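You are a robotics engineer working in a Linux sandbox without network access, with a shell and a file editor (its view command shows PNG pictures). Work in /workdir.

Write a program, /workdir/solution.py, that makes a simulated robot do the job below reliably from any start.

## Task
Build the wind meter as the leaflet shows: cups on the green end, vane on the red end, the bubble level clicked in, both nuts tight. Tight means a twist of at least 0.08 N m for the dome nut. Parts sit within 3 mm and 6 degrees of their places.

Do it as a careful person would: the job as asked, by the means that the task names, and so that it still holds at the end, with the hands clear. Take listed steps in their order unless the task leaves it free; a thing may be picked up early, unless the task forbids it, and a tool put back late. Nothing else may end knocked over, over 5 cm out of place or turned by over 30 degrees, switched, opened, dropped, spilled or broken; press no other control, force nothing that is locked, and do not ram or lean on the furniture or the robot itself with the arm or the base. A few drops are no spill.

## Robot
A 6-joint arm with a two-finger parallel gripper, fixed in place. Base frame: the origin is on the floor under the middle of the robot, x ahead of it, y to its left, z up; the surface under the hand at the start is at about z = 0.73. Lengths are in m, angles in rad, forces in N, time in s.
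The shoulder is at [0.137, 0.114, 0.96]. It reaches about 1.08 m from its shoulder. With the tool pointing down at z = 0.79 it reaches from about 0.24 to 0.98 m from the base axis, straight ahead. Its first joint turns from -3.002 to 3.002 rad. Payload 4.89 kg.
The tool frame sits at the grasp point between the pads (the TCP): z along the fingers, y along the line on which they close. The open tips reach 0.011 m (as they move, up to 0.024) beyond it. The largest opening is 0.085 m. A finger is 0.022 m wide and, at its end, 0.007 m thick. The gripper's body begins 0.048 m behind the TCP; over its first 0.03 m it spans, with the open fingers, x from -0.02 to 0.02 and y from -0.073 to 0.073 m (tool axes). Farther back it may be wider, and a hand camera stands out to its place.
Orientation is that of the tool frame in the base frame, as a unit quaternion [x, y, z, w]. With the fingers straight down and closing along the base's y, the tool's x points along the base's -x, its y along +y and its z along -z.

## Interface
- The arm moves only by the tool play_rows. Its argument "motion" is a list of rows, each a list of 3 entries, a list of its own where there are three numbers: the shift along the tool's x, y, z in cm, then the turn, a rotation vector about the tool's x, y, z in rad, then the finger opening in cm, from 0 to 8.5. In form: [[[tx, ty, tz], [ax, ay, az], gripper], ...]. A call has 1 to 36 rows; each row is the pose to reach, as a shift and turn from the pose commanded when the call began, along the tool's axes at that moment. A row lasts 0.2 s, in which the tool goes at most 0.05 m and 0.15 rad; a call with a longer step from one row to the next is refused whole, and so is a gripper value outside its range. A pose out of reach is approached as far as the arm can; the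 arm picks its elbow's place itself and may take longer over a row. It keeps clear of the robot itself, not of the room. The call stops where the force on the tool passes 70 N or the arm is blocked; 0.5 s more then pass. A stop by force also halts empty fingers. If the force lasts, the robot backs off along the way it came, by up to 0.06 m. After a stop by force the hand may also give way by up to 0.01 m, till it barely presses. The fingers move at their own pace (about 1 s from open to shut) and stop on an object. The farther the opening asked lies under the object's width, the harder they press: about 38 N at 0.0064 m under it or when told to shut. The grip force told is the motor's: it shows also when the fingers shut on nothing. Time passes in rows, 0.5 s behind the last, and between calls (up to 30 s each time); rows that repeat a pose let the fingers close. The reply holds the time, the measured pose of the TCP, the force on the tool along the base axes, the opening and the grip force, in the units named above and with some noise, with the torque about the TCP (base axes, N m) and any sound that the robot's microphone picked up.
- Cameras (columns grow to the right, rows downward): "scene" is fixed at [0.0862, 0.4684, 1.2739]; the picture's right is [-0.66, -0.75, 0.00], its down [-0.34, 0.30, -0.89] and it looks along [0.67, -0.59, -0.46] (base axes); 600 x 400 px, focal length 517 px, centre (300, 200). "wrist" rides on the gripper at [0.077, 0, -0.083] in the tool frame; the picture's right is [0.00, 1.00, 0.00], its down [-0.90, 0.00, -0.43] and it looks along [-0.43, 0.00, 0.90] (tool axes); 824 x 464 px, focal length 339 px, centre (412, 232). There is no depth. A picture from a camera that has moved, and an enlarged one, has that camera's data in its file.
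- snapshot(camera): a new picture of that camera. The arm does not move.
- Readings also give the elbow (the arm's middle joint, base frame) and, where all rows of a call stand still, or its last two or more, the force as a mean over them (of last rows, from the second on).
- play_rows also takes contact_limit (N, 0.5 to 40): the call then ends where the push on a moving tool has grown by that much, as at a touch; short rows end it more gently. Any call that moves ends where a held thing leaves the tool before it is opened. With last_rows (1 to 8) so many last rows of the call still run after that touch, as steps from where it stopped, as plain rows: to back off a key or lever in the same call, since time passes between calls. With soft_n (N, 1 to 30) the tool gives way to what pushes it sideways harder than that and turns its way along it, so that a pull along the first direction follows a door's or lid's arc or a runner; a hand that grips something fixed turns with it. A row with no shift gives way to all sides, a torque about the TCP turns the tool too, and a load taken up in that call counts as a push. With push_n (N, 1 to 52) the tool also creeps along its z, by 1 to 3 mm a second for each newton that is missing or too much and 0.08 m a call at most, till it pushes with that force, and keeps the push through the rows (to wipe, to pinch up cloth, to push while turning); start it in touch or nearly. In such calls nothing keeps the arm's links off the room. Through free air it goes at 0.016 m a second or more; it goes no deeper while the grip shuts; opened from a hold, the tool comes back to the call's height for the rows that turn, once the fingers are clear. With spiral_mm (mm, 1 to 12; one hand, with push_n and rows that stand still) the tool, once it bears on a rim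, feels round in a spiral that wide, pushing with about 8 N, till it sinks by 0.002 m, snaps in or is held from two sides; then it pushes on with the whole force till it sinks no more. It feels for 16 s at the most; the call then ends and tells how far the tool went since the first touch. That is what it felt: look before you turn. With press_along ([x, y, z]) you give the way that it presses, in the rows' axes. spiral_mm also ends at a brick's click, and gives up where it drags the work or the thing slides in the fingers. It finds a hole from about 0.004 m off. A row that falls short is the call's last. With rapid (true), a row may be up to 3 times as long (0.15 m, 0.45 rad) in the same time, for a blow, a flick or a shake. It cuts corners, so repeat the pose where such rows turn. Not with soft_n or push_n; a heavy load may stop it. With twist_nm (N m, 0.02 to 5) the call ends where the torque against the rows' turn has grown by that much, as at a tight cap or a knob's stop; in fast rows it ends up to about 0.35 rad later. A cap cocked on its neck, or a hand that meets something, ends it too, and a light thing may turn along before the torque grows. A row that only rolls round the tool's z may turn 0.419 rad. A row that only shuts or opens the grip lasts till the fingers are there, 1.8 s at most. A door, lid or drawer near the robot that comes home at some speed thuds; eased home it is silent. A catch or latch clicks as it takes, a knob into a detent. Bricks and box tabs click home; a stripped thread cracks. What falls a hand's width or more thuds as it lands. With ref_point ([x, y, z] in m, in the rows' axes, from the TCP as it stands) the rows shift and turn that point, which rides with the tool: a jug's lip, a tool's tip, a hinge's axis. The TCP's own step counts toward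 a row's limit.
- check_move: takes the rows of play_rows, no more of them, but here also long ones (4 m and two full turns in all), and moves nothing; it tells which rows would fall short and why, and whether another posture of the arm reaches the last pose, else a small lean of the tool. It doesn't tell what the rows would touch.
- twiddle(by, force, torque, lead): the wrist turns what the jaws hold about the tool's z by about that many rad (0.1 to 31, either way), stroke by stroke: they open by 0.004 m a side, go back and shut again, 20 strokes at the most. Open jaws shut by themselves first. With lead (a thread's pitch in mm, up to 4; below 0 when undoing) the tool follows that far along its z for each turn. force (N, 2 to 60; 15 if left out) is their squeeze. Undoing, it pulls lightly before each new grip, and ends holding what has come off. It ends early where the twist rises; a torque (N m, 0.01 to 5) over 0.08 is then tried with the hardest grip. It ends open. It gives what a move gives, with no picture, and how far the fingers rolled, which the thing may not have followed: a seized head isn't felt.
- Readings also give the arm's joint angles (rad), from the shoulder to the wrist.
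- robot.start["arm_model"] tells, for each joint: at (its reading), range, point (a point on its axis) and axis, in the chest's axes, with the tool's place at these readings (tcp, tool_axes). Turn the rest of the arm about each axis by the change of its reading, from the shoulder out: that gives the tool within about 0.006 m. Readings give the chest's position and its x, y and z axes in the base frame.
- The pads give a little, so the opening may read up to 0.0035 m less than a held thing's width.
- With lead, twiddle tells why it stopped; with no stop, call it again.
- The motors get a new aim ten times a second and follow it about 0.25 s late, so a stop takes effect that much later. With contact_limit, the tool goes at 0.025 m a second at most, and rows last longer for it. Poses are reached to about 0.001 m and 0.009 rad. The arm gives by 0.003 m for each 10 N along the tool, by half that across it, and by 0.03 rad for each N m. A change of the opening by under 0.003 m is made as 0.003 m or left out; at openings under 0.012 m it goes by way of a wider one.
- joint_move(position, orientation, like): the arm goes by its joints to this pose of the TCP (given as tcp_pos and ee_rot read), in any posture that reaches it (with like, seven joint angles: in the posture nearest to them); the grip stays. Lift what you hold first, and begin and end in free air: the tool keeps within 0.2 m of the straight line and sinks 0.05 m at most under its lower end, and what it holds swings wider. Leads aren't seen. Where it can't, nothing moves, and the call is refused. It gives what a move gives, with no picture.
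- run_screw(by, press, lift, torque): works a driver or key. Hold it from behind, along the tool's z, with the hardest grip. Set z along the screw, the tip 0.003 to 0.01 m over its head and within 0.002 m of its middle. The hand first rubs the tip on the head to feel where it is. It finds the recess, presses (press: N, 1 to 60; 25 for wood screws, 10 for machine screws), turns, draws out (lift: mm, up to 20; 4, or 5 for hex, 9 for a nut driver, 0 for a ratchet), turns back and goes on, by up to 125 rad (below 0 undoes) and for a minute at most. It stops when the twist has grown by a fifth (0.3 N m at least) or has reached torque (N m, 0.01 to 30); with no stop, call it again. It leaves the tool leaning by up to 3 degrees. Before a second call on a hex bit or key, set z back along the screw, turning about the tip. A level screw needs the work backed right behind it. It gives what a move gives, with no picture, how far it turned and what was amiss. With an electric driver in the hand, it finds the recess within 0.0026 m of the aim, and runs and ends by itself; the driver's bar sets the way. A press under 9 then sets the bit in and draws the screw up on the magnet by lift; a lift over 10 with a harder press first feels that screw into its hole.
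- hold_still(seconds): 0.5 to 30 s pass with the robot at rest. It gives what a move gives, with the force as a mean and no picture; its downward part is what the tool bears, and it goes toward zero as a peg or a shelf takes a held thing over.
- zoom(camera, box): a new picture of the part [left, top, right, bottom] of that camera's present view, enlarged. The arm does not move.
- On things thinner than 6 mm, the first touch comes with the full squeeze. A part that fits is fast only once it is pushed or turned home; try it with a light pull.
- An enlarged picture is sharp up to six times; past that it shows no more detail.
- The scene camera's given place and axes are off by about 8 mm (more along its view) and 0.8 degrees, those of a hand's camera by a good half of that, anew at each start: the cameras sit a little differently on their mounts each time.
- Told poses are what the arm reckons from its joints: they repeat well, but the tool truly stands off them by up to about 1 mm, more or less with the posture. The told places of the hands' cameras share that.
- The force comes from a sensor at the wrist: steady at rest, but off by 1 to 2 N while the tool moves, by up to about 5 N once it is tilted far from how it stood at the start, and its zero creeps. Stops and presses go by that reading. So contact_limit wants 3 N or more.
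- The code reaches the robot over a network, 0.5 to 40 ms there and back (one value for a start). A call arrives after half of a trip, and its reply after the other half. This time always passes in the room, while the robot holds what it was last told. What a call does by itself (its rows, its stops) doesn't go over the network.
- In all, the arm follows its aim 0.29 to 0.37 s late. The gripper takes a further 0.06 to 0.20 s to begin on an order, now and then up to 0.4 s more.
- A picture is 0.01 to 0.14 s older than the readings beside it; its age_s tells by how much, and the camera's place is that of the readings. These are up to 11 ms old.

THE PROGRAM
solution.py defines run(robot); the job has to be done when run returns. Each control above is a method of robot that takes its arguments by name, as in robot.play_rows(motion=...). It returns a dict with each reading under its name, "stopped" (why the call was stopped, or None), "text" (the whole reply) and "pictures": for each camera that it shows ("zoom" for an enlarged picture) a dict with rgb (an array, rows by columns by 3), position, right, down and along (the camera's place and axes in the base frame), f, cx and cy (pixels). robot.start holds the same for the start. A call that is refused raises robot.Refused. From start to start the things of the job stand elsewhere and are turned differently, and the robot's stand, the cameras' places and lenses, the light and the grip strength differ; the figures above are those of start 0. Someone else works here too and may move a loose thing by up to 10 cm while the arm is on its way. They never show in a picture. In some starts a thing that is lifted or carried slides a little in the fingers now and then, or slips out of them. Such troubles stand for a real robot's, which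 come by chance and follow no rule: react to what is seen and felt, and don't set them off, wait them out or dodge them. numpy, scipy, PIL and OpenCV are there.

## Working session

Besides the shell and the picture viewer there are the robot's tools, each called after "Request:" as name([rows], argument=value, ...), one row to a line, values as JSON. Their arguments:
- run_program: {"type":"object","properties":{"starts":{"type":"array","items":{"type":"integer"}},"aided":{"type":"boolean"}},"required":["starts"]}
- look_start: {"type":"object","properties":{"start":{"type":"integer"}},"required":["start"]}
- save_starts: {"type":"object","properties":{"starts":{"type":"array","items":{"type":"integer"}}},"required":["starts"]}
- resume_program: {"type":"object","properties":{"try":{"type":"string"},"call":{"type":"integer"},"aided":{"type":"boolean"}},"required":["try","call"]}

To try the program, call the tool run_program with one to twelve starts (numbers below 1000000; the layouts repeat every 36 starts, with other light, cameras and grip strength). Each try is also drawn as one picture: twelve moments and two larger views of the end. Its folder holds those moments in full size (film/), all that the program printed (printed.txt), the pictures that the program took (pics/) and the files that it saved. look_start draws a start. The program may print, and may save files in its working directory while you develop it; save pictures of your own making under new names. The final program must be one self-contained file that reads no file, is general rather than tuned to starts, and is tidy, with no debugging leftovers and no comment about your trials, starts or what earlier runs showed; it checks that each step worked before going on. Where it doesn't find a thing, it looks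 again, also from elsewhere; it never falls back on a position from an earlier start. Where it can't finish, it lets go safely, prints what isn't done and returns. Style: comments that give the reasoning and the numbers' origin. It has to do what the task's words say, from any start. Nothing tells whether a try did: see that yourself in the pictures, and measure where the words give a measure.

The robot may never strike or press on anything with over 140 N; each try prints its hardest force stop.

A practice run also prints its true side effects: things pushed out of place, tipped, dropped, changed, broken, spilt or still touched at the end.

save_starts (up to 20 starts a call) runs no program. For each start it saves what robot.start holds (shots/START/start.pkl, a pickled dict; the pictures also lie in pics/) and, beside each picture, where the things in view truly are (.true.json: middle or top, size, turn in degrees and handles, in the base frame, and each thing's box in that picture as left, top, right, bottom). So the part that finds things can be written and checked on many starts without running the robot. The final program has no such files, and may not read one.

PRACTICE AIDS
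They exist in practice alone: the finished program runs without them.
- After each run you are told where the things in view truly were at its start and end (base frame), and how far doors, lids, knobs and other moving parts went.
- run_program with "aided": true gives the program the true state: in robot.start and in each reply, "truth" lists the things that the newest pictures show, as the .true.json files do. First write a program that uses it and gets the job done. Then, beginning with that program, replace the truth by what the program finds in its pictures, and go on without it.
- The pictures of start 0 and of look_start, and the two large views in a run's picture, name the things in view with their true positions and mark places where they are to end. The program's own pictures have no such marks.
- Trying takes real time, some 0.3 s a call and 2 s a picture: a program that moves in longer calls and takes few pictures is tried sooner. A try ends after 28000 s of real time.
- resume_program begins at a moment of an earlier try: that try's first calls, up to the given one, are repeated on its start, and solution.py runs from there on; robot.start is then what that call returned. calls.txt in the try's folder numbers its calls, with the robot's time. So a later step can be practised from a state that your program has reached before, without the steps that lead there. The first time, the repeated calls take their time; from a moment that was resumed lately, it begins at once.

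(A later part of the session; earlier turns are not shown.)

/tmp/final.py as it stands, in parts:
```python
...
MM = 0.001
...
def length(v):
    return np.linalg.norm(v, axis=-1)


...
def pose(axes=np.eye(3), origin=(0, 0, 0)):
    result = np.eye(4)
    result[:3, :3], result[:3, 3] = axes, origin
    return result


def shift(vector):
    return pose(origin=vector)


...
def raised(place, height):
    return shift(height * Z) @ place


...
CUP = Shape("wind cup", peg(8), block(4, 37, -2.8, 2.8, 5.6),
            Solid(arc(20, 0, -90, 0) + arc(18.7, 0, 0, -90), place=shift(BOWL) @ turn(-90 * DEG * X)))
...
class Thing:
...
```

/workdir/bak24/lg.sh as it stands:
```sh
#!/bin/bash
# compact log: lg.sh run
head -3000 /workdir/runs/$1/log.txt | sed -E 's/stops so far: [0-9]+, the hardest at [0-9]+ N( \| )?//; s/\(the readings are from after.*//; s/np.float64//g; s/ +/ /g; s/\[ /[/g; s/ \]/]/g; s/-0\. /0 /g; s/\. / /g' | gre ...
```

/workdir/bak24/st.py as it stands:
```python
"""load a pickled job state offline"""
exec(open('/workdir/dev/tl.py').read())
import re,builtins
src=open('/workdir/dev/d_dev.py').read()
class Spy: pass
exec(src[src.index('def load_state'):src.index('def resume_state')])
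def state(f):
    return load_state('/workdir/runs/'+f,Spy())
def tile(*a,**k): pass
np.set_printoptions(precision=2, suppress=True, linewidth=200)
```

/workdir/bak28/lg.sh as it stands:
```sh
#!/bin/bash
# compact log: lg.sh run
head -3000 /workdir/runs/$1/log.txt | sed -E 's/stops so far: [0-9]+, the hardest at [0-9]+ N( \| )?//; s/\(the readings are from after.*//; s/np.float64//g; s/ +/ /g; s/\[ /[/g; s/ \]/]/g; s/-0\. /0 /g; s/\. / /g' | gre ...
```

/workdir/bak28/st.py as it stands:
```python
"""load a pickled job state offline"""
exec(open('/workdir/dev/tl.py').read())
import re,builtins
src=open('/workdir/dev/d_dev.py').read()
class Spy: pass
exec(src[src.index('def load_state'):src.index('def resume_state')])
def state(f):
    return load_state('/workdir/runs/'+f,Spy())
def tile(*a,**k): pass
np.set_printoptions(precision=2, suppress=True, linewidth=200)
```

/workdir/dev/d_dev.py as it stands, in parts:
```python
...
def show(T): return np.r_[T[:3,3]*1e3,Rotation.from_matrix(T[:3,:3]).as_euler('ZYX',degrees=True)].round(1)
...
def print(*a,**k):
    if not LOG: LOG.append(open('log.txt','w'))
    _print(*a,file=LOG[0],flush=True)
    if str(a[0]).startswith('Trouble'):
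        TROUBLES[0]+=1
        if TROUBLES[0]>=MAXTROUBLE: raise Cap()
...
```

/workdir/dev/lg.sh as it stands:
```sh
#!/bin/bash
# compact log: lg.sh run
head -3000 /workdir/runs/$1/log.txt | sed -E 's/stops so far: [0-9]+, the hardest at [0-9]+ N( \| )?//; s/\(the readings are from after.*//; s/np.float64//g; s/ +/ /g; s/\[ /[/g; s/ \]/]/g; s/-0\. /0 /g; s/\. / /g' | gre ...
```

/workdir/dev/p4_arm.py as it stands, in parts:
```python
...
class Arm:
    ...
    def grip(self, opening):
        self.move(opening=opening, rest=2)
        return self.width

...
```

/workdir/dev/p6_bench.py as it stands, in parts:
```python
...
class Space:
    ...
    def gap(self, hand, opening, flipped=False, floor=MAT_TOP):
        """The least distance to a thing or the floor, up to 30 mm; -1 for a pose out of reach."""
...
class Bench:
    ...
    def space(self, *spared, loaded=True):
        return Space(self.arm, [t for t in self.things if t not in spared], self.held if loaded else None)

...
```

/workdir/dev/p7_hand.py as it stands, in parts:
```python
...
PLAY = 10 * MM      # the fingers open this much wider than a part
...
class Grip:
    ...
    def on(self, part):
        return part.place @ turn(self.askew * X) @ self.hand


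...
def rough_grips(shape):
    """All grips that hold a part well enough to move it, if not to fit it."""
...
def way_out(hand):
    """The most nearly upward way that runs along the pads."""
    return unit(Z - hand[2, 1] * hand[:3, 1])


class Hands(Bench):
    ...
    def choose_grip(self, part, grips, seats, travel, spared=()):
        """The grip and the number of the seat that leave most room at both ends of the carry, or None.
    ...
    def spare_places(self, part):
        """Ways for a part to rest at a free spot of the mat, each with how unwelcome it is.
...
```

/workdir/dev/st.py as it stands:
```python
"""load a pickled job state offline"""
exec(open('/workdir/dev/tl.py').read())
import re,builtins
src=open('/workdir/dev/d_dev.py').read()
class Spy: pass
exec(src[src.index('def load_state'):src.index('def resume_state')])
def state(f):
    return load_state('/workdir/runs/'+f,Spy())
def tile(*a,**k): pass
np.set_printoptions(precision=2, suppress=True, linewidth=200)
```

```bash
cd /workdir/dev; ./lg.sh 031_start2 150 | grep -vE '^ (push|eased|drawn|rub|stroke|grip|gripped|took) ' | grep -v CONTACT | sed -n '5,200p'
```

```text
 stock 22 [('bubble le', (0.44)), ('dome nut', (0.33))]
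## 1 bring the cross arm within reach call 29 t 81.5 wall 207
## 2 click the bubble level in call 29 t 81.5 wall 207
 seen bubble level 0.93 [557.9 76.3 738.1 0 0 -0.] moved [0.1 0.1 0.1 0 0 -0.]
 tip 0.73 [717.8 40.2 874.5] moved [0.25 -0.37 0.82]
 tip 0.82 [717.6 -189.6 852.5] moved [0.06 -0.26 0.88]
 in hand 0.92 [0 0 0 0 0 0.] 0.92 [-0.1 0 0 0 -0.1 0.] 19.5
DROP bubble level [717.8 -74.8 796 -15 0 0.1]
 width 0.014 False
Trouble: dropped by the harness
 dropped bubble level 0.94 [0.2 0.2 0.8 -15 0.6 -0.2]
 hunt bubble level 0.29 [720.9 -75.8] 0.31 [720 -100 758.8 -148.3 -15.4 163.4]
 hunt bubble level 0.08 [748.9 -79.8] 0.25 [732.3 -78.3 766.1 -2.3 86.2 0.6]
 seen bubble level 0.92 [717.9 -74.5 791.7 -15 0 -0.] moved [0 0 0.4 0 0 -0.]
 tip 0.92 [717.6 40.1 874.5] moved [-0.14 -0.14 0.03]
 tip 0.93 [717.6 -189.7 852.6] moved [0.04 -0.08 0.03]
 in hand 0.85 [0 0 0 0 0.1 -0.] 0.91 [-0.1 0 0.1 0 0 -0.] 19.5
 [104 play_rows] heard: snap
## 3 put the speed sensor on call 107 t 232.4 wall 344
 seen speed sensor 0.8 [536.7 272.3 738.7 0 0 0.] moved [-0.1 -0.2 0.7 0 0 0.]
 tip 0.92 [717.5 40.3 874.5] moved [-0.1 0.19 0.02]
 in hand 0.95 [0 -0.1 0 0 0.5 -0.] 0.95 [0 -0.1 0 0 0.9 -0.] 26.7
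DROP speed sensor [717.3 40.2 877.7 -30.2 0.2 0.]
 width 0.0195 False
Trouble: dropped by the harness
 dropped speed sensor 0.55 [-0.1 0.3 0.1 -30.3 -0.9 0.6]
## 4 put the direction sensor on call 130 t 267.1 wall 373
 seen direction sensor 0.82 [864.8 95.3 738.9 0 0 0.] moved [-0.2 0.2 0.9 0 0 0.]
 tip 0.93 [717.7 -189.6 852.6] moved [0.09 0.16 0.03]
 in hand 0.86 [0 0 0 0 0.3 -0.] 0.86 [-0.1 0 0.1 0 1.4 -0.] 26.7
 lowered [-0.2 -0.4 0.2 0.2 0.1 0.1] [0.2 -0.1 0.]
## 5 put the tall housing on call 151 t 300.4 wall 402
 seen tall housing 0.63 [549.9 -49.9 738.4 0 0 0.] moved [0.4 -0.4 0.4 0 0 0.]
 tip 0.92 [717.6 40.2 874.6] moved [0.03 -0.13 0.04]
 in hand 0.75 [0 0 -0.1 0 -0.5 0.] 0.75 [-0.1 0 -0.1 0 -0.7 0.] 26.0
DROP tall housing [717.8 40.1 877.5 15.1 0.4 0.2]
 [168 play_rows] heard: thud
 width 0.02 False
Trouble: dropped by the harness
 dropped tall housing 0.67 [0.8 0.5 -1.1 15.1 -0.2 0.1]
## 6 put the short housing on call 175 t 331.9 wall 429
 seen short housing 0.68 [860.8 -5.7 738.4 0 0 0.] moved [0.1 -0.2 0.4 0 0 0.]
 tip 0.95 [717.9 -189.9 852.6] moved [0.15 -0.28 0.03]
 in hand 0.73 [0 0 0 0 -0.3 -0.] 0.74 [0 0 0 0 -0.8 -0.] 38.0
 lowered [0.4 0 40.6 0.1 0.2 0.] [-0.6 0.2 -0.4]
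 lowered [0.7 0.2 40.3 0.1 0.2 0.] [-0.3 0 -0.9]
 lowered [-0.4 0 -0.5 0.1 0.2 0.] [0.4 0 0.3]
## 7 press the green end's bearing on call 200 t 369.9 wall 464
 seen ball bearing 0.89 [602.8 105.2 749.3 0 0 -0.] moved [-0.3 0.3 0.3 0 0 0.]
 tip 0.96 [717.5 40.4 874.6] moved [-0.05 0.27 0.02]
 in hand 0.95 [0 0 0 0 0 -0.] 0.95 [0 0 0 0 0 -0.] 18.7
DROP ball bearing [717.8 40.1 877.8 -15 0.1 -0.]
 width 0.0115 False
Trouble: dropped by the harness
 dropped ball bearing 0.74 [0.4 -0.1 2.1 -15 0.4 4.4]
 tip 0.94 [717.3 40.4 874.6] moved [-0.16 -0.08 0.04]
 bearing 0.86 [0.3 0.2 34.6 0 0 0.]
 seen vane hub 0.63 [815.6 -207.7 738.5 2.1 0 0.] moved [-0.2 -0.3 0.5 0.1 0 0.]
 tip 0.93 [717.7 40 874.7] moved [0.4 -0.39 0.07]
 in hand 0.54 [0 0 0 0 0.1 0.] 0.68 [-0.3 0.1 0 0 -1.9 0.] 14.5
 lowered [-0.4 -0.3 -0.1 0 0.2 0.1] [-0.1 -0.4 0.]
DROP vane hub [719.3 39.1 864.9 15 0.3 -0.1]
 width 0.008 False
Trouble: dropped by the harness
 dropped vane hub 0.66 [0.9 0 -0.3 7 -0.8 -0.2]
 tip 0.98 [719.9 39.4 874.7] moved [-0.4 0.55 -0.01]
 bearing 0.69 [-0.2 -0.6 0.4 0 0 0.]
## 8 press the red end's bearing on call 321 t 529.5 wall 827
 in hand 0.51 [0 0 0.4 0 -0.1 -0.] 0.51 [0 0 0.4 0 -0.2 -0.] 14.0
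 seen ball bearing 0.92 [603 -255.1 749 0 0 0.] moved [-0.1 -1.7 0 0 0 0.]
 tip 0.85 [712.2 -190.8 852.6] moved [-5.68 -0.92 0.02]
 in hand 0.93 [0 0 0 0 0 -0.] 0.93 [0 0 0 0 -0.3 -0.] 18.7
 bearing 0.89 [0.3 0 35.1 0 0 0.]
 seen cup hub 0.73 [694.7 312.1 738 4.5 0 0.] moved [-0.3 -0.4 0 -0.1 0 0.]
 tip 0.92 [712.5 -190.9 852.7] moved [0.3 -0.12 0.03]
 in hand 0.67 [0 -0.1 0.1 0 -0.1 -0.] 0.67 [-0.1 -0.1 0.1 0 -0.1 -0.] 14.5
 lowered [0 -0.2 -0.9 0 0.1 -0.3] [0.2 0.4 -0.4]
 tip 0.98 [714 -190.2 852.7] moved [-0.09 0.19 0.01]
 bearing 0.77 [0 0.2 0.6 0 0 0.]
## 9 put the cup hub on call 423 t 662.3 wall 1098
 tip 0.83 [714.6 40.4 874.7] moved [-5.35 0.97 0.01]
 in hand 0.63 [0 0 0.9 0 0 -0.] 0.62 [0 0 1 0 -0.2 -0.] 14.0
DROP cup hub [713.8 40.1 877.5 -38.3 0.3 -0.3]
 width 0.008 False
Trouble: dropped by the harness
 dropped cup hub 0.66 [-0.1 -0.5 -0.9 -44.4 0.1 0.5]
## 10 put the vane hub on call 436 t 679.4 wall 1111
 seen vane hub 0.63 [571 -98.7 738.1 -17.6 0.1 -0.2] moved [-0.2 0.3 0.4 8.2 0 0.]
 tip 0.98 [714.3 -190.1 852.7] moved [0.36 0.17 0.]
 in hand 0.61 [0 0 0 0 -0.1 -0.] 0.67 [-0.2 0 0.1 0 -0.4 -0.] 42.0
 lowered [-0.4 -0.2 21 -0.1 -0.1 -0.2] [-0.1 0 -0.1]
 lowered [-0.2 0.3 0 -0.1 -0.1 -0.2] [-0.3 0.1 -0.3]
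## 11 plug the first cup in call 460 t 718.9 wall 1162
 seen wind cup 0.72 [743.2 140.3 765.9 89.8 0.9 4.] moved [-0.3 0.1 7.3 -0.2 1.2 2.1]
 rotor 0.72 [713.3 39.5 843.5 -44.1 0 0.] moved [-0.5 -1.1 0.8 0.3 0 0.]
 in hand 0.58 [0 0 0.4 0 0 0.] 0.58 [0 0 0.5 0 -0.4 0.] 6.0
DROP wind cup [722.9 30.4 867.6 -43.8 0.2 0.]
 width 0.0 False
Trouble: dropped by the harness
 dropped wind cup 0.6 [0.6 -0.3 0.9 -0.5 3.5 -0.8]
 rotor 0.67 [713.4 39.3 843 -44.7 0 0.] moved [0.2 -0.1 0.3 -0.6 0 0.]
 seen wind cup 0.63 [723.1 29.6 862.5 -44.3 3.7 1.1] moved [-0.3 0.3 -0.1 0.8 3.7 1.1]
 sits [0.3 -0.1 0.8 0 3.7 1.1]
## 12 plug the second cup in call 494 t 780.8 wall 1216
 seen wind cup 0.77 [627.8 156 742.3 144.9 -12.3 90.4] moved [2.9 6.1 -0.1 6 -0.4 10.6]
 rotor 0.59 [713.4 39.7 843.4 -44.8 0 0.] moved [-0.3 0.3 0.7 -0.5 0 0.]
 in hand 0.73 [0 0 -0.1 0 0.1 0.] 0.74 [0.1 0 -0.1 0 0.5 -0.] 6.0
 lowered [0.8 -0.1 -0.3 -0.1 0.1 0.5] [0 2 1.4]
 seen wind cup 0.73 [717.1 53.1 862.8 76.5 4.6 3.4] moved [0.5 -0.2 1.1 1.2 4.6 3.4]
 sits [0.5 -0.5 1.1 0 4.6 3.4]
## 13 plug the third cup in call 526 t 856.0 wall 1292
 seen wind cup 0.73 [835.2 264.9 743.2 -134 -12.4 89.7] moved [2.9 5.2 -0.1 1.8 -0.1 0.4]
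 turned -75.0 0.042 [-1.74 1.08 -0.92] None ['ft_torque: [-0.07, 0.0, 0.02]', 'ft_torque: [0.01, 0.01, 0.01]']
 seen wind cup 0.72 [835.2 264.9 743.2 -134 -12.4 89.6] moved [0 0 0 0 0 -0.1]
 rotor 0.41 [713.4 40.4 843.4 -119.7 0 -0.] moved [-0.4 0.3 0.8 -1.2 0 -0.]
 in hand 0.47 [0 0.1 -0.1 0 0 -0.] 0.74 [-1.8 0.1 -0.1 0 0.1 -0.] 6.0
 SLID
 lowered [0.4 -0.1 -0.3 -0.3 0 0.] [-0.3 2.4 2.]
 seen wind cup 0.64 [706.7 51.9 862.4 120.1 3.3 0.1] moved [-0.1 0 0.7 -0.2 3.3 0.1]
 sits [-0.1 0.1 0.7 0 3.3 0.1]
## 14 plug the tail in call 567 t 946.2 wall 1382
 seen vane tail 0.64 [705.5 -289.2 765 -89.9 -0.2 0.] moved [0.4 -0.1 0.5 0 -0.2 0.]
 rotor 0.59 [714.6 -189.7 821 -90.3 0 -0.] moved [-0.3 0.3 -0.5 -0.1 0 -0.]
 in hand 0.66 [0 -0.1 -0.6 0 0.1 0.] 0.73 [-0.2 -0.1 -0.6 0 1.6 0.] 6.0
DROP vane tail [715.3 -176.3 846.4 89.7 0 -0.1]
 width 0.0 False
Trouble: dropped by the harness
 dropped vane tail 0.36 [1.6 -0.8 2.1 -2.2 2.8 -1.]
 again 3 of 4 []
 hunt vane tail 0.08 [485 428.3] 0.21 [511.9 333.1 765.4 91.3 5.5 -0.4]
 hunt vane tail 0.07 [726.9 -105.8] 0.17 [662.1 -158.1 768 26.2 23.2 -74.2]
 hunt vane tail 0.07 [820.8 -567.8] 0.28 [787.6 -655.8 803.1 65.4 41.4 -34.8]
 hunt vane tail 0.07 [486.8 -383.7] 0.3 [513.1 -297.7 745 -90.9 -1.5 2.5]
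Trouble: the vane tail is not in sight
 again 3 of 4 []
 hunt vane tail 0.08 [487 428.3] 0.21 [512.5 333.7 768.9 91.4 6.9 -0.1]
 hunt vane tail 0.08 [726.9 -105.8] 0.2 [666.2 -160.2 765.5 37.1 19.7 -70.2]
 hunt vane tail 0.07 [820.8 -569.8] 0.31 [790.9 -658.4 804.3 75.7 43.5 -22.4]
 hunt vane tail 0.07 [484.8 -383.7] 0.27 [514.3 -469.1 747.3 93.6 -1.3 -1.1]
Trouble: the vane tail is not in sight
 again 3 of 4 []
 hunt vane tail 0.08 [489 428.3] 0.18 [513 519.8 745 -92.8 2.9 -0.5]
 hunt vane tail 0.07 [728.9 -101.8] 0.27 [686.7 -161.5 755.1 47.7 17.5 -64.8]
 hunt vane tail 0.07 [820.8 -569.8] 0.32 [790.2 -658 805.7 75 43.6 -23.1]
 hunt vane tail 0.07 [482.8 -379.7] 0.28 [514.1 -463 743.9 93.7 -3.6 -2.7]
Trouble: the vane tail is not in sight
 again 3 of 4 []
 hunt vane tail 0.08 [489 428.3] 0.21 [513.1 518.8 741.8 -92.1 0.9 0.9]
 hunt vane tail 0.07 [726.9 -105.8] 0.17 [665.3 -159.8 765.6 28 22.1 -73.5]
 hunt vane tail 0.07 [486.8 -383.7] 0.25 [513.3 -291.6 745.2 -92.8 -2.6 1.8]
 hunt vane tail 0.07 [484.8 -569.7] 0.16 [514.6 -649 728.8 94.1 -9.1 -3.2]
Trouble: the vane tail is not in sight
 again 3 of 4 []
 hunt vane tail 0.08 [489 428.3] 0.22 [512.4 520.5 742.1 -91.4 1.2 -0.6]
 hunt vane tail 0.07 [728.9 -101.8] 0.16 [674.6 -142.4 760.8 26.5 22.5 -74.1]
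 hunt vane tail 0.07 [820.8 -567.8] 0.3 [790.8 -650.2 806.2 75.5 44.3 -22.9]
 hunt vane tail 0.07 [482.8 -379.7] 0.26 [514.3 -469.9 744.2 93.4 -2.9 -3.3]
Trouble: the vane tail is not in sight
 again 3 of 4 []
 hunt vane tail 0.08 [489 428.3] 0.21 [513.3 516.1 786.5 -91.7 17.8 -1.1]
 hunt vane tail 0.07 [728.9 -101.8] 0.23 [685.9 -142.6 755 47.4 17.7 -65.]
 hunt vane tail 0.07 [820.8 -569.8] 0.29 [791.7 -648.3 802.3 74.5 42.2 -22.1]
 hunt vane tail 0.07 [486.8 -381.7] 0.3 [512.9 -293.4 744.9 -90.8 -1.3 2.7]
Trouble: the vane tail is not in sight
 again 3 of 4 [('dome nut', (0.39))]
 hunt vane tail 0.08 [489 428.3] 0.21 [513.2 522.7 742.2 -92.9 1 -0.7]
 hunt vane tail 0.07 [728.9 -101.8] 0.25 [686.2 -143.2 755 47.6 17.8 -65.]
 hunt vane tail 0.07 [486.8 -381.7] 0.27 [513.3 -292.7 745 -92 -2.2 1.8]
 hunt vane tail 0.07 [820.8 -569.8] 0.34 [790 -654.7 807.2 72.1 46.2 -23.9]
Trouble: the vane tail is not in sight
GAVE UP the vane tail is not in sight
```

```bash
cd /workdir/dev; ./lg.sh 031_start14 150 | grep -E 'DROP|dropped|Trouble|##|again|width|hunt|lay|drag|thud|bearing 0' | sed -n '1,100p'; for r in 7 9; do echo; ./lg.sh 031_start$r 150 | grep -E 'Trouble|dropped|again|hunt|lay |drag|thud|SLID|out of reach'; done
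```

```text
## 0 find the parts call 0 t 0 wall 0
 again 16 of 16 []
## 1 bring the cross arm within reach call 41 t 128.4 wall 264
## 2 click the bubble level in call 41 t 128.4 wall 264
 [80 play_rows] stopped in row 8: CONTACT
 [87 play_rows] heard: snap
## 3 put the speed sensor on call 89 t 232.6 wall 349
 [105 play_rows] stopped in row 12: CONTACT
 [109 play_rows] stopped in row 9: CONTACT
## 4 put the direction sensor on call 111 t 275.8 wall 391
DROP direction sensor [817.5 -139.4 865.4 15 0.1 0.2]
 width 0.0198 False
Trouble: dropped by the harness
 dropped direction sensor 0.72 [0.3 -0.4 -0.5 15 0.6 0.4]
## 5 put the tall housing on call 132 t 306.7 wall 413
 [153 play_rows] stopped in row 9: CONTACT
## 6 put the short housing on call 155 t 346.6 wall 452
DROP short housing [817.6 -139.1 840.1 30.1 0.3 0.]
 width 0.0312 False
Trouble: dropped by the harness
 dropped short housing 0.54 [-1 0.1 0.8 30.1 -0.3 -0.4]
## 7 press the green end's bearing on call 181 t 387.4 wall 482
 seen ball bearing 0.91 [702.6 155.5 747.3 0 0 -0.] moved [1.2 0.6 -1.7 0 0 -0.]
 [197 play_rows] stopped in row 7: CONTACT
 bearing 0.89 [-0.4 -0.2 34.1 0 0 0.]
DROP vane hub [816.7 90.5 878.6 -45 0.3 0.1]
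 width 0.0148 True
Trouble: dropped by the harness
 again 9 of 9 [('dome nut', (0.42)), ('vane tail', (0.42))]
 bearing 0.93 [-0.2 0 34.4 0 0 -0.]
 [246 play_rows] stopped in row 7: CONTACT
 bearing 0.75 [-0.2 -0.1 0.4 0 0 0.]
## 8 press the red end's bearing on call 298 t 581.6 wall 813
 [302 play_rows] stopped in row 13: CONTACT
 seen ball bearing 0.92 [702.6 -204.3 747.9 0 0 -0.] moved [0 1.1 -1.1 0 0 -0.]
 [320 play_rows] stopped in row 7: CONTACT
 bearing 0.94 [0.2 0.4 36 0 0 -0.]
 [345 play_rows] stopped in row 7: CONTACT
DROP cup hub [819.6 -139.6 825 -29.9 0 -0.1]
 width 0.0087 False
Trouble: dropped by the harness
 dropped cup hub 0.86 [0.1 0.3 0.5 -22.7 -0.7 -0.2]
 bearing 0.81 [-0.1 0.6 0.5 0 0 -0.]
## 9 put the cup hub on call 419 t 752.3 wall 1109
 [427 play_rows] stopped in row 9: CONTACT
## 10 put the vane hub on call 429 t 768.3 wall 1122
 [445 play_rows] stopped in row 13: CONTACT
 [450 play_rows] stopped in row 8: CONTACT
## 11 plug the first cup in call 452 t 806.7 wall 1166
 [472 play_rows] stopped in row 20: CONTACT
## 12 plug the second cup in call 478 t 857.0 wall 1210
DROP wind cup [810.5 104 893 87.2 0 0.1]
 width 0.0 False
Trouble: dropped by the harness
 dropped wind cup 0.15 [0.8 -0.1 -4.3 -1.5 -3.9 -2.9]
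 again 6 of 6 [('dome nut', (0.39)), ('dome nut', (0.38)), ('wind cup', (0.35))]
 [535 play_rows] stopped in row 20: CONTACT
## 13 plug the third cup in call 544 t 1005.4 wall 1341
 hunt wind cup 0.88 [853.8 103.3] 0.79 [900.4 83.9 741.3 156.6 -12.5 90.1]
 lay nearer wind cup [900.6 84.4 741.6 156.6 -11.6 88.9] [649.9 44 742.8 -57.6 -12.7 90.] [885.1 105.1 765.8 -15.6 -0.1 146.9]
Trouble: there is no free way for the arm
 again 5 of 5 [('dome nut', (0.42)), ('wind cup', (0.39))]
 hunt wind cup 0.31 [843.7 -10.6] 0.33 [830.8 52.2 771.5 -87.2 2.1 -169.9]
 hunt wind cup 0.27 [775.7 -34.6] 0.26 [808.3 -101.2 747.9 94.3 -22 -2.8]
 hunt wind cup 0.26 [592 395.5] 0.29 [605.7 345.1 740.2 90.4 -11.4 178.6]
 lay nearer wind cup [900.7 84.3 741.7 156.7 -12.1 90.] [731.4 -13.4 742.8 167.4 -12.7 90.] [856.4 109.8 771.4 -159.4 -23.4 -173.2]
Trouble: there is no free way for the arm
 again 5 of 5 []
 lay nearer wind cup [900.6 84.5 741.6 156.9 -12 89.6] [649.9 44 742.8 -57.6 -12.7 90.] [885.2 105.3 765.8 -15.2 0.4 146.2]
Trouble: there is no free way for the arm
 again 5 of 5 [('wind cup', (0.31))]
 hunt wind cup 0.88 [853.8 103.3] 0.78 [900.6 83.8 741.4 156.6 -12.5 90.1]
 lay nearer wind cup [900.6 84.3 741.7 156.8 -12 89.7] [731.4 -13.4 742.8 167.4 -12.7 90.] [856.1 109.7 771.3 -159.4 -23.1 -173.3]
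Trouble: there is no free way for the arm
 again 5 of 5 [('wind cup', (0.43))]
 hunt wind cup 0.88 [853.8 103.3] 0.77 [900.2 84.1 741.7 156.8 -12.5 90.3]
 lay nearer wind cup [900.7 84.3 741.8 156.8 -11.7 89.3] [649.9 44 742.8 -57.6 -12.7 90.] [885.2 105.1 766 -15.3 0.1 146.5]
Trouble: there is no free way for the arm
 again 5 of 5 [('wind cup', (0.37))]
 hunt wind cup 0.89 [853.8 103.3] 0.79 [900.5 83.9 741.5 156.6 -12.5 90.1]
 lay nearer wind cup [900.6 84.2 741.6 156.7 -12.1 90.] [731.4 -13.4 742.8 167.4 -12.7 90.] [856.3 109.8 771.3 -159.4 -23.4 -173.2]
Trouble: there is no free way for the arm
 again 5 of 5 []
 lay nearer wind cup [900.6 84.1 741.6 156.7 -12.1 89.9] [731.4 -13.4 742.8 167.4 -12.7 90.] [856.3 109.6 771.3 -159.4 -23.4 -173.2]
Trouble: there is no free way for the arm
 again 5 of 5 [('wind cup', (0.39))]
 hunt wind cup 0.88 [853.8 103.3] 0.82 [900.7 84.2 741.7 156.9 -12.4 90.1]
 lay nearer wind cup [900.5 84.2 741.6 156.8 -12.1 89.9] [731.4 -13.4 742.8 167.4 -12.7 90.] [856.2 109.7 771.3 -159.4 -23.4 -173.2]
Trouble: there is no free way for the arm

 lay nearer vane hub [947.4 -283 737.9 84.8 0 -0.] [674.2 -1.6 738 77.2 0 0.] [945.9 -282 764.7 144.8 10 180.]
Trouble: the part slipped out of the fingers
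 again 10 of 10 []
 lay nearer vane hub [949.6 -283.6 737.3 83.7 0 0.] [674.2 -1.6 738 77.2 0 0.] [948.1 -282.5 764.1 143.7 10 180.]
 lay nearer wind cup [1018.7 169.8 734.1 99.3 -12.3 90.2] [726.9 -13.5 742.8 167.2 -12.7 90.] [1003.8 224.8 764.2 140.4 20.9 170.9]
 SLID
```

```bash
cd /workdir/dev; ./lg.sh 031_start14 190 | grep -A14 '## 13' ; grep -n "tile.*dropped" ../runs/031_start2/log.txt ../runs/031_start14/log.txt | cut -c1-90; cat > t25.py <<'E'
exec(open('/workdir/dev/st.py').read())
job=state('031_start14/state_544.pkl'); arm=job.arm
job.things=[t for t in job.things if t.shape is not CUP or t in job.fitted]
cup=Thing(CUP,shift(np.array([900.6,84.4,741.6])*MM)@pose(Rotation.from_euler('ZYX',[156.6,-11.6,88.9],degrees=True).as_matrix())); job.things.append(cup)
print([(t.shape.name,show(t.place)) for t in job.things if length(t.middle-cup.middle)<.2])
places=job.spare_places(cup); grip,k=job.choose_grip(cup,rough_grips(CUP),places,10*MM)
hand=grip.on(cup); above=shift(30*MM*way_out(hand))@hand; print(show(hand),grip.width)
sp=job.space(); s2=job.space(cup)
for back in (0,.03,.06):
    print(back,[round(1e3*s2.gap(raised(above@shift(-back*Z),h),grip.width+PLAY),1) for h in np.arange(0,.16,.01)])
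print([round(1e3*s2.gap(shift(h*way_out(hand))@hand,grip.width+PLAY),1) for h in np.arange(0,.16,.01)])
E
python t25.py
```

```text
## 13 plug the third cup in call 544 t 1005.4 wall 1341
 hunt wind cup 0.88 [853.8 103.3] 0.79 [900.4 83.9 741.3 156.6 -12.5 90.1]
 seen wind cup 0.84 [900.6 84.4 741.6 156.6 -11.6 88.9] moved [0 0.2 0.5 -0.9 0 -1.2]
 grip 0.3 [26.9 23.2 0 166 0 -90.] 3
 lay nearer wind cup [900.6 84.4 741.6 156.6 -11.6 88.9] [649.9 44 742.8 -57.6 -12.7 90.] [885.1 105.1 765.8 -15.6 -0.1 146.9]
Trouble: there is no free way for the arm
 again 5 of 5 [('dome nut', (0.42)), ('wind cup', (0.39))]
 hunt wind cup 0.31 [843.7 -10.6] 0.33 [830.8 52.2 771.5 -87.2 2.1 -169.9]
 hunt wind cup 0.27 [775.7 -34.6] 0.26 [808.3 -101.2 747.9 94.3 -22 -2.8]
 hunt wind cup 0.26 [592 395.5] 0.29 [605.7 345.1 740.2 90.4 -11.4 178.6]
 seen wind cup 0.84 [900.7 84.3 741.7 156.7 -12.1 90.] moved [-1.3 8.5 -4.8 -7.1 2 115.5]
 grip 2.5 [55.9 18.4 5.9 18.9 39.5 117.8] 0
 lay nearer wind cup [900.7 84.3 741.7 156.7 -12.1 90.] [731.4 -13.4 742.8 167.4 -12.7 90.] [856.4 109.8 771.4 -159.4 -23.4 -173.2]
Trouble: there is no free way for the arm
 again 5 of 5 []
../runs/031_start2/log.txt:24:      tile 6 dropped 0.94
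../runs/031_start2/log.txt:65:      tile 18 dropped 0.55
../runs/031_start2/log.txt:95:      tile 27 dropped 0.67
../runs/031_start2/log.txt:128:      tile 36 dropped 0.74
../runs/031_start2/log.txt:192:      tile 43 dropped 0.66
../runs/031_start2/log.txt:299:      tile 61 dropped 0.66
../runs/031_start2/log.txt:330:      tile 69 dropped 0.60
../runs/031_start2/log.txt:382:      tile 85 dropped 0.36
../runs/031_start14/log.txt:71:      tile 14 dropped 0.72
../runs/031_start14/log.txt:100:      tile 23 dropped 0.54
../runs/031_start14/log.txt:267:      tile 50 dropped 0.86
../runs/031_start14/log.txt:333:      tile 66 dropped 0.15Traceback (most recent call last):
  File "/workdir/dev/t25.py", line 2, in <module>
    job=state('031_start14/state_544.pkl'); arm=job.arm
  File "<string>", line 8, in state
  File "<string>", line 15, in load_state
  File "<string>", line 11, in dec
KeyError: 'Dropper'
```

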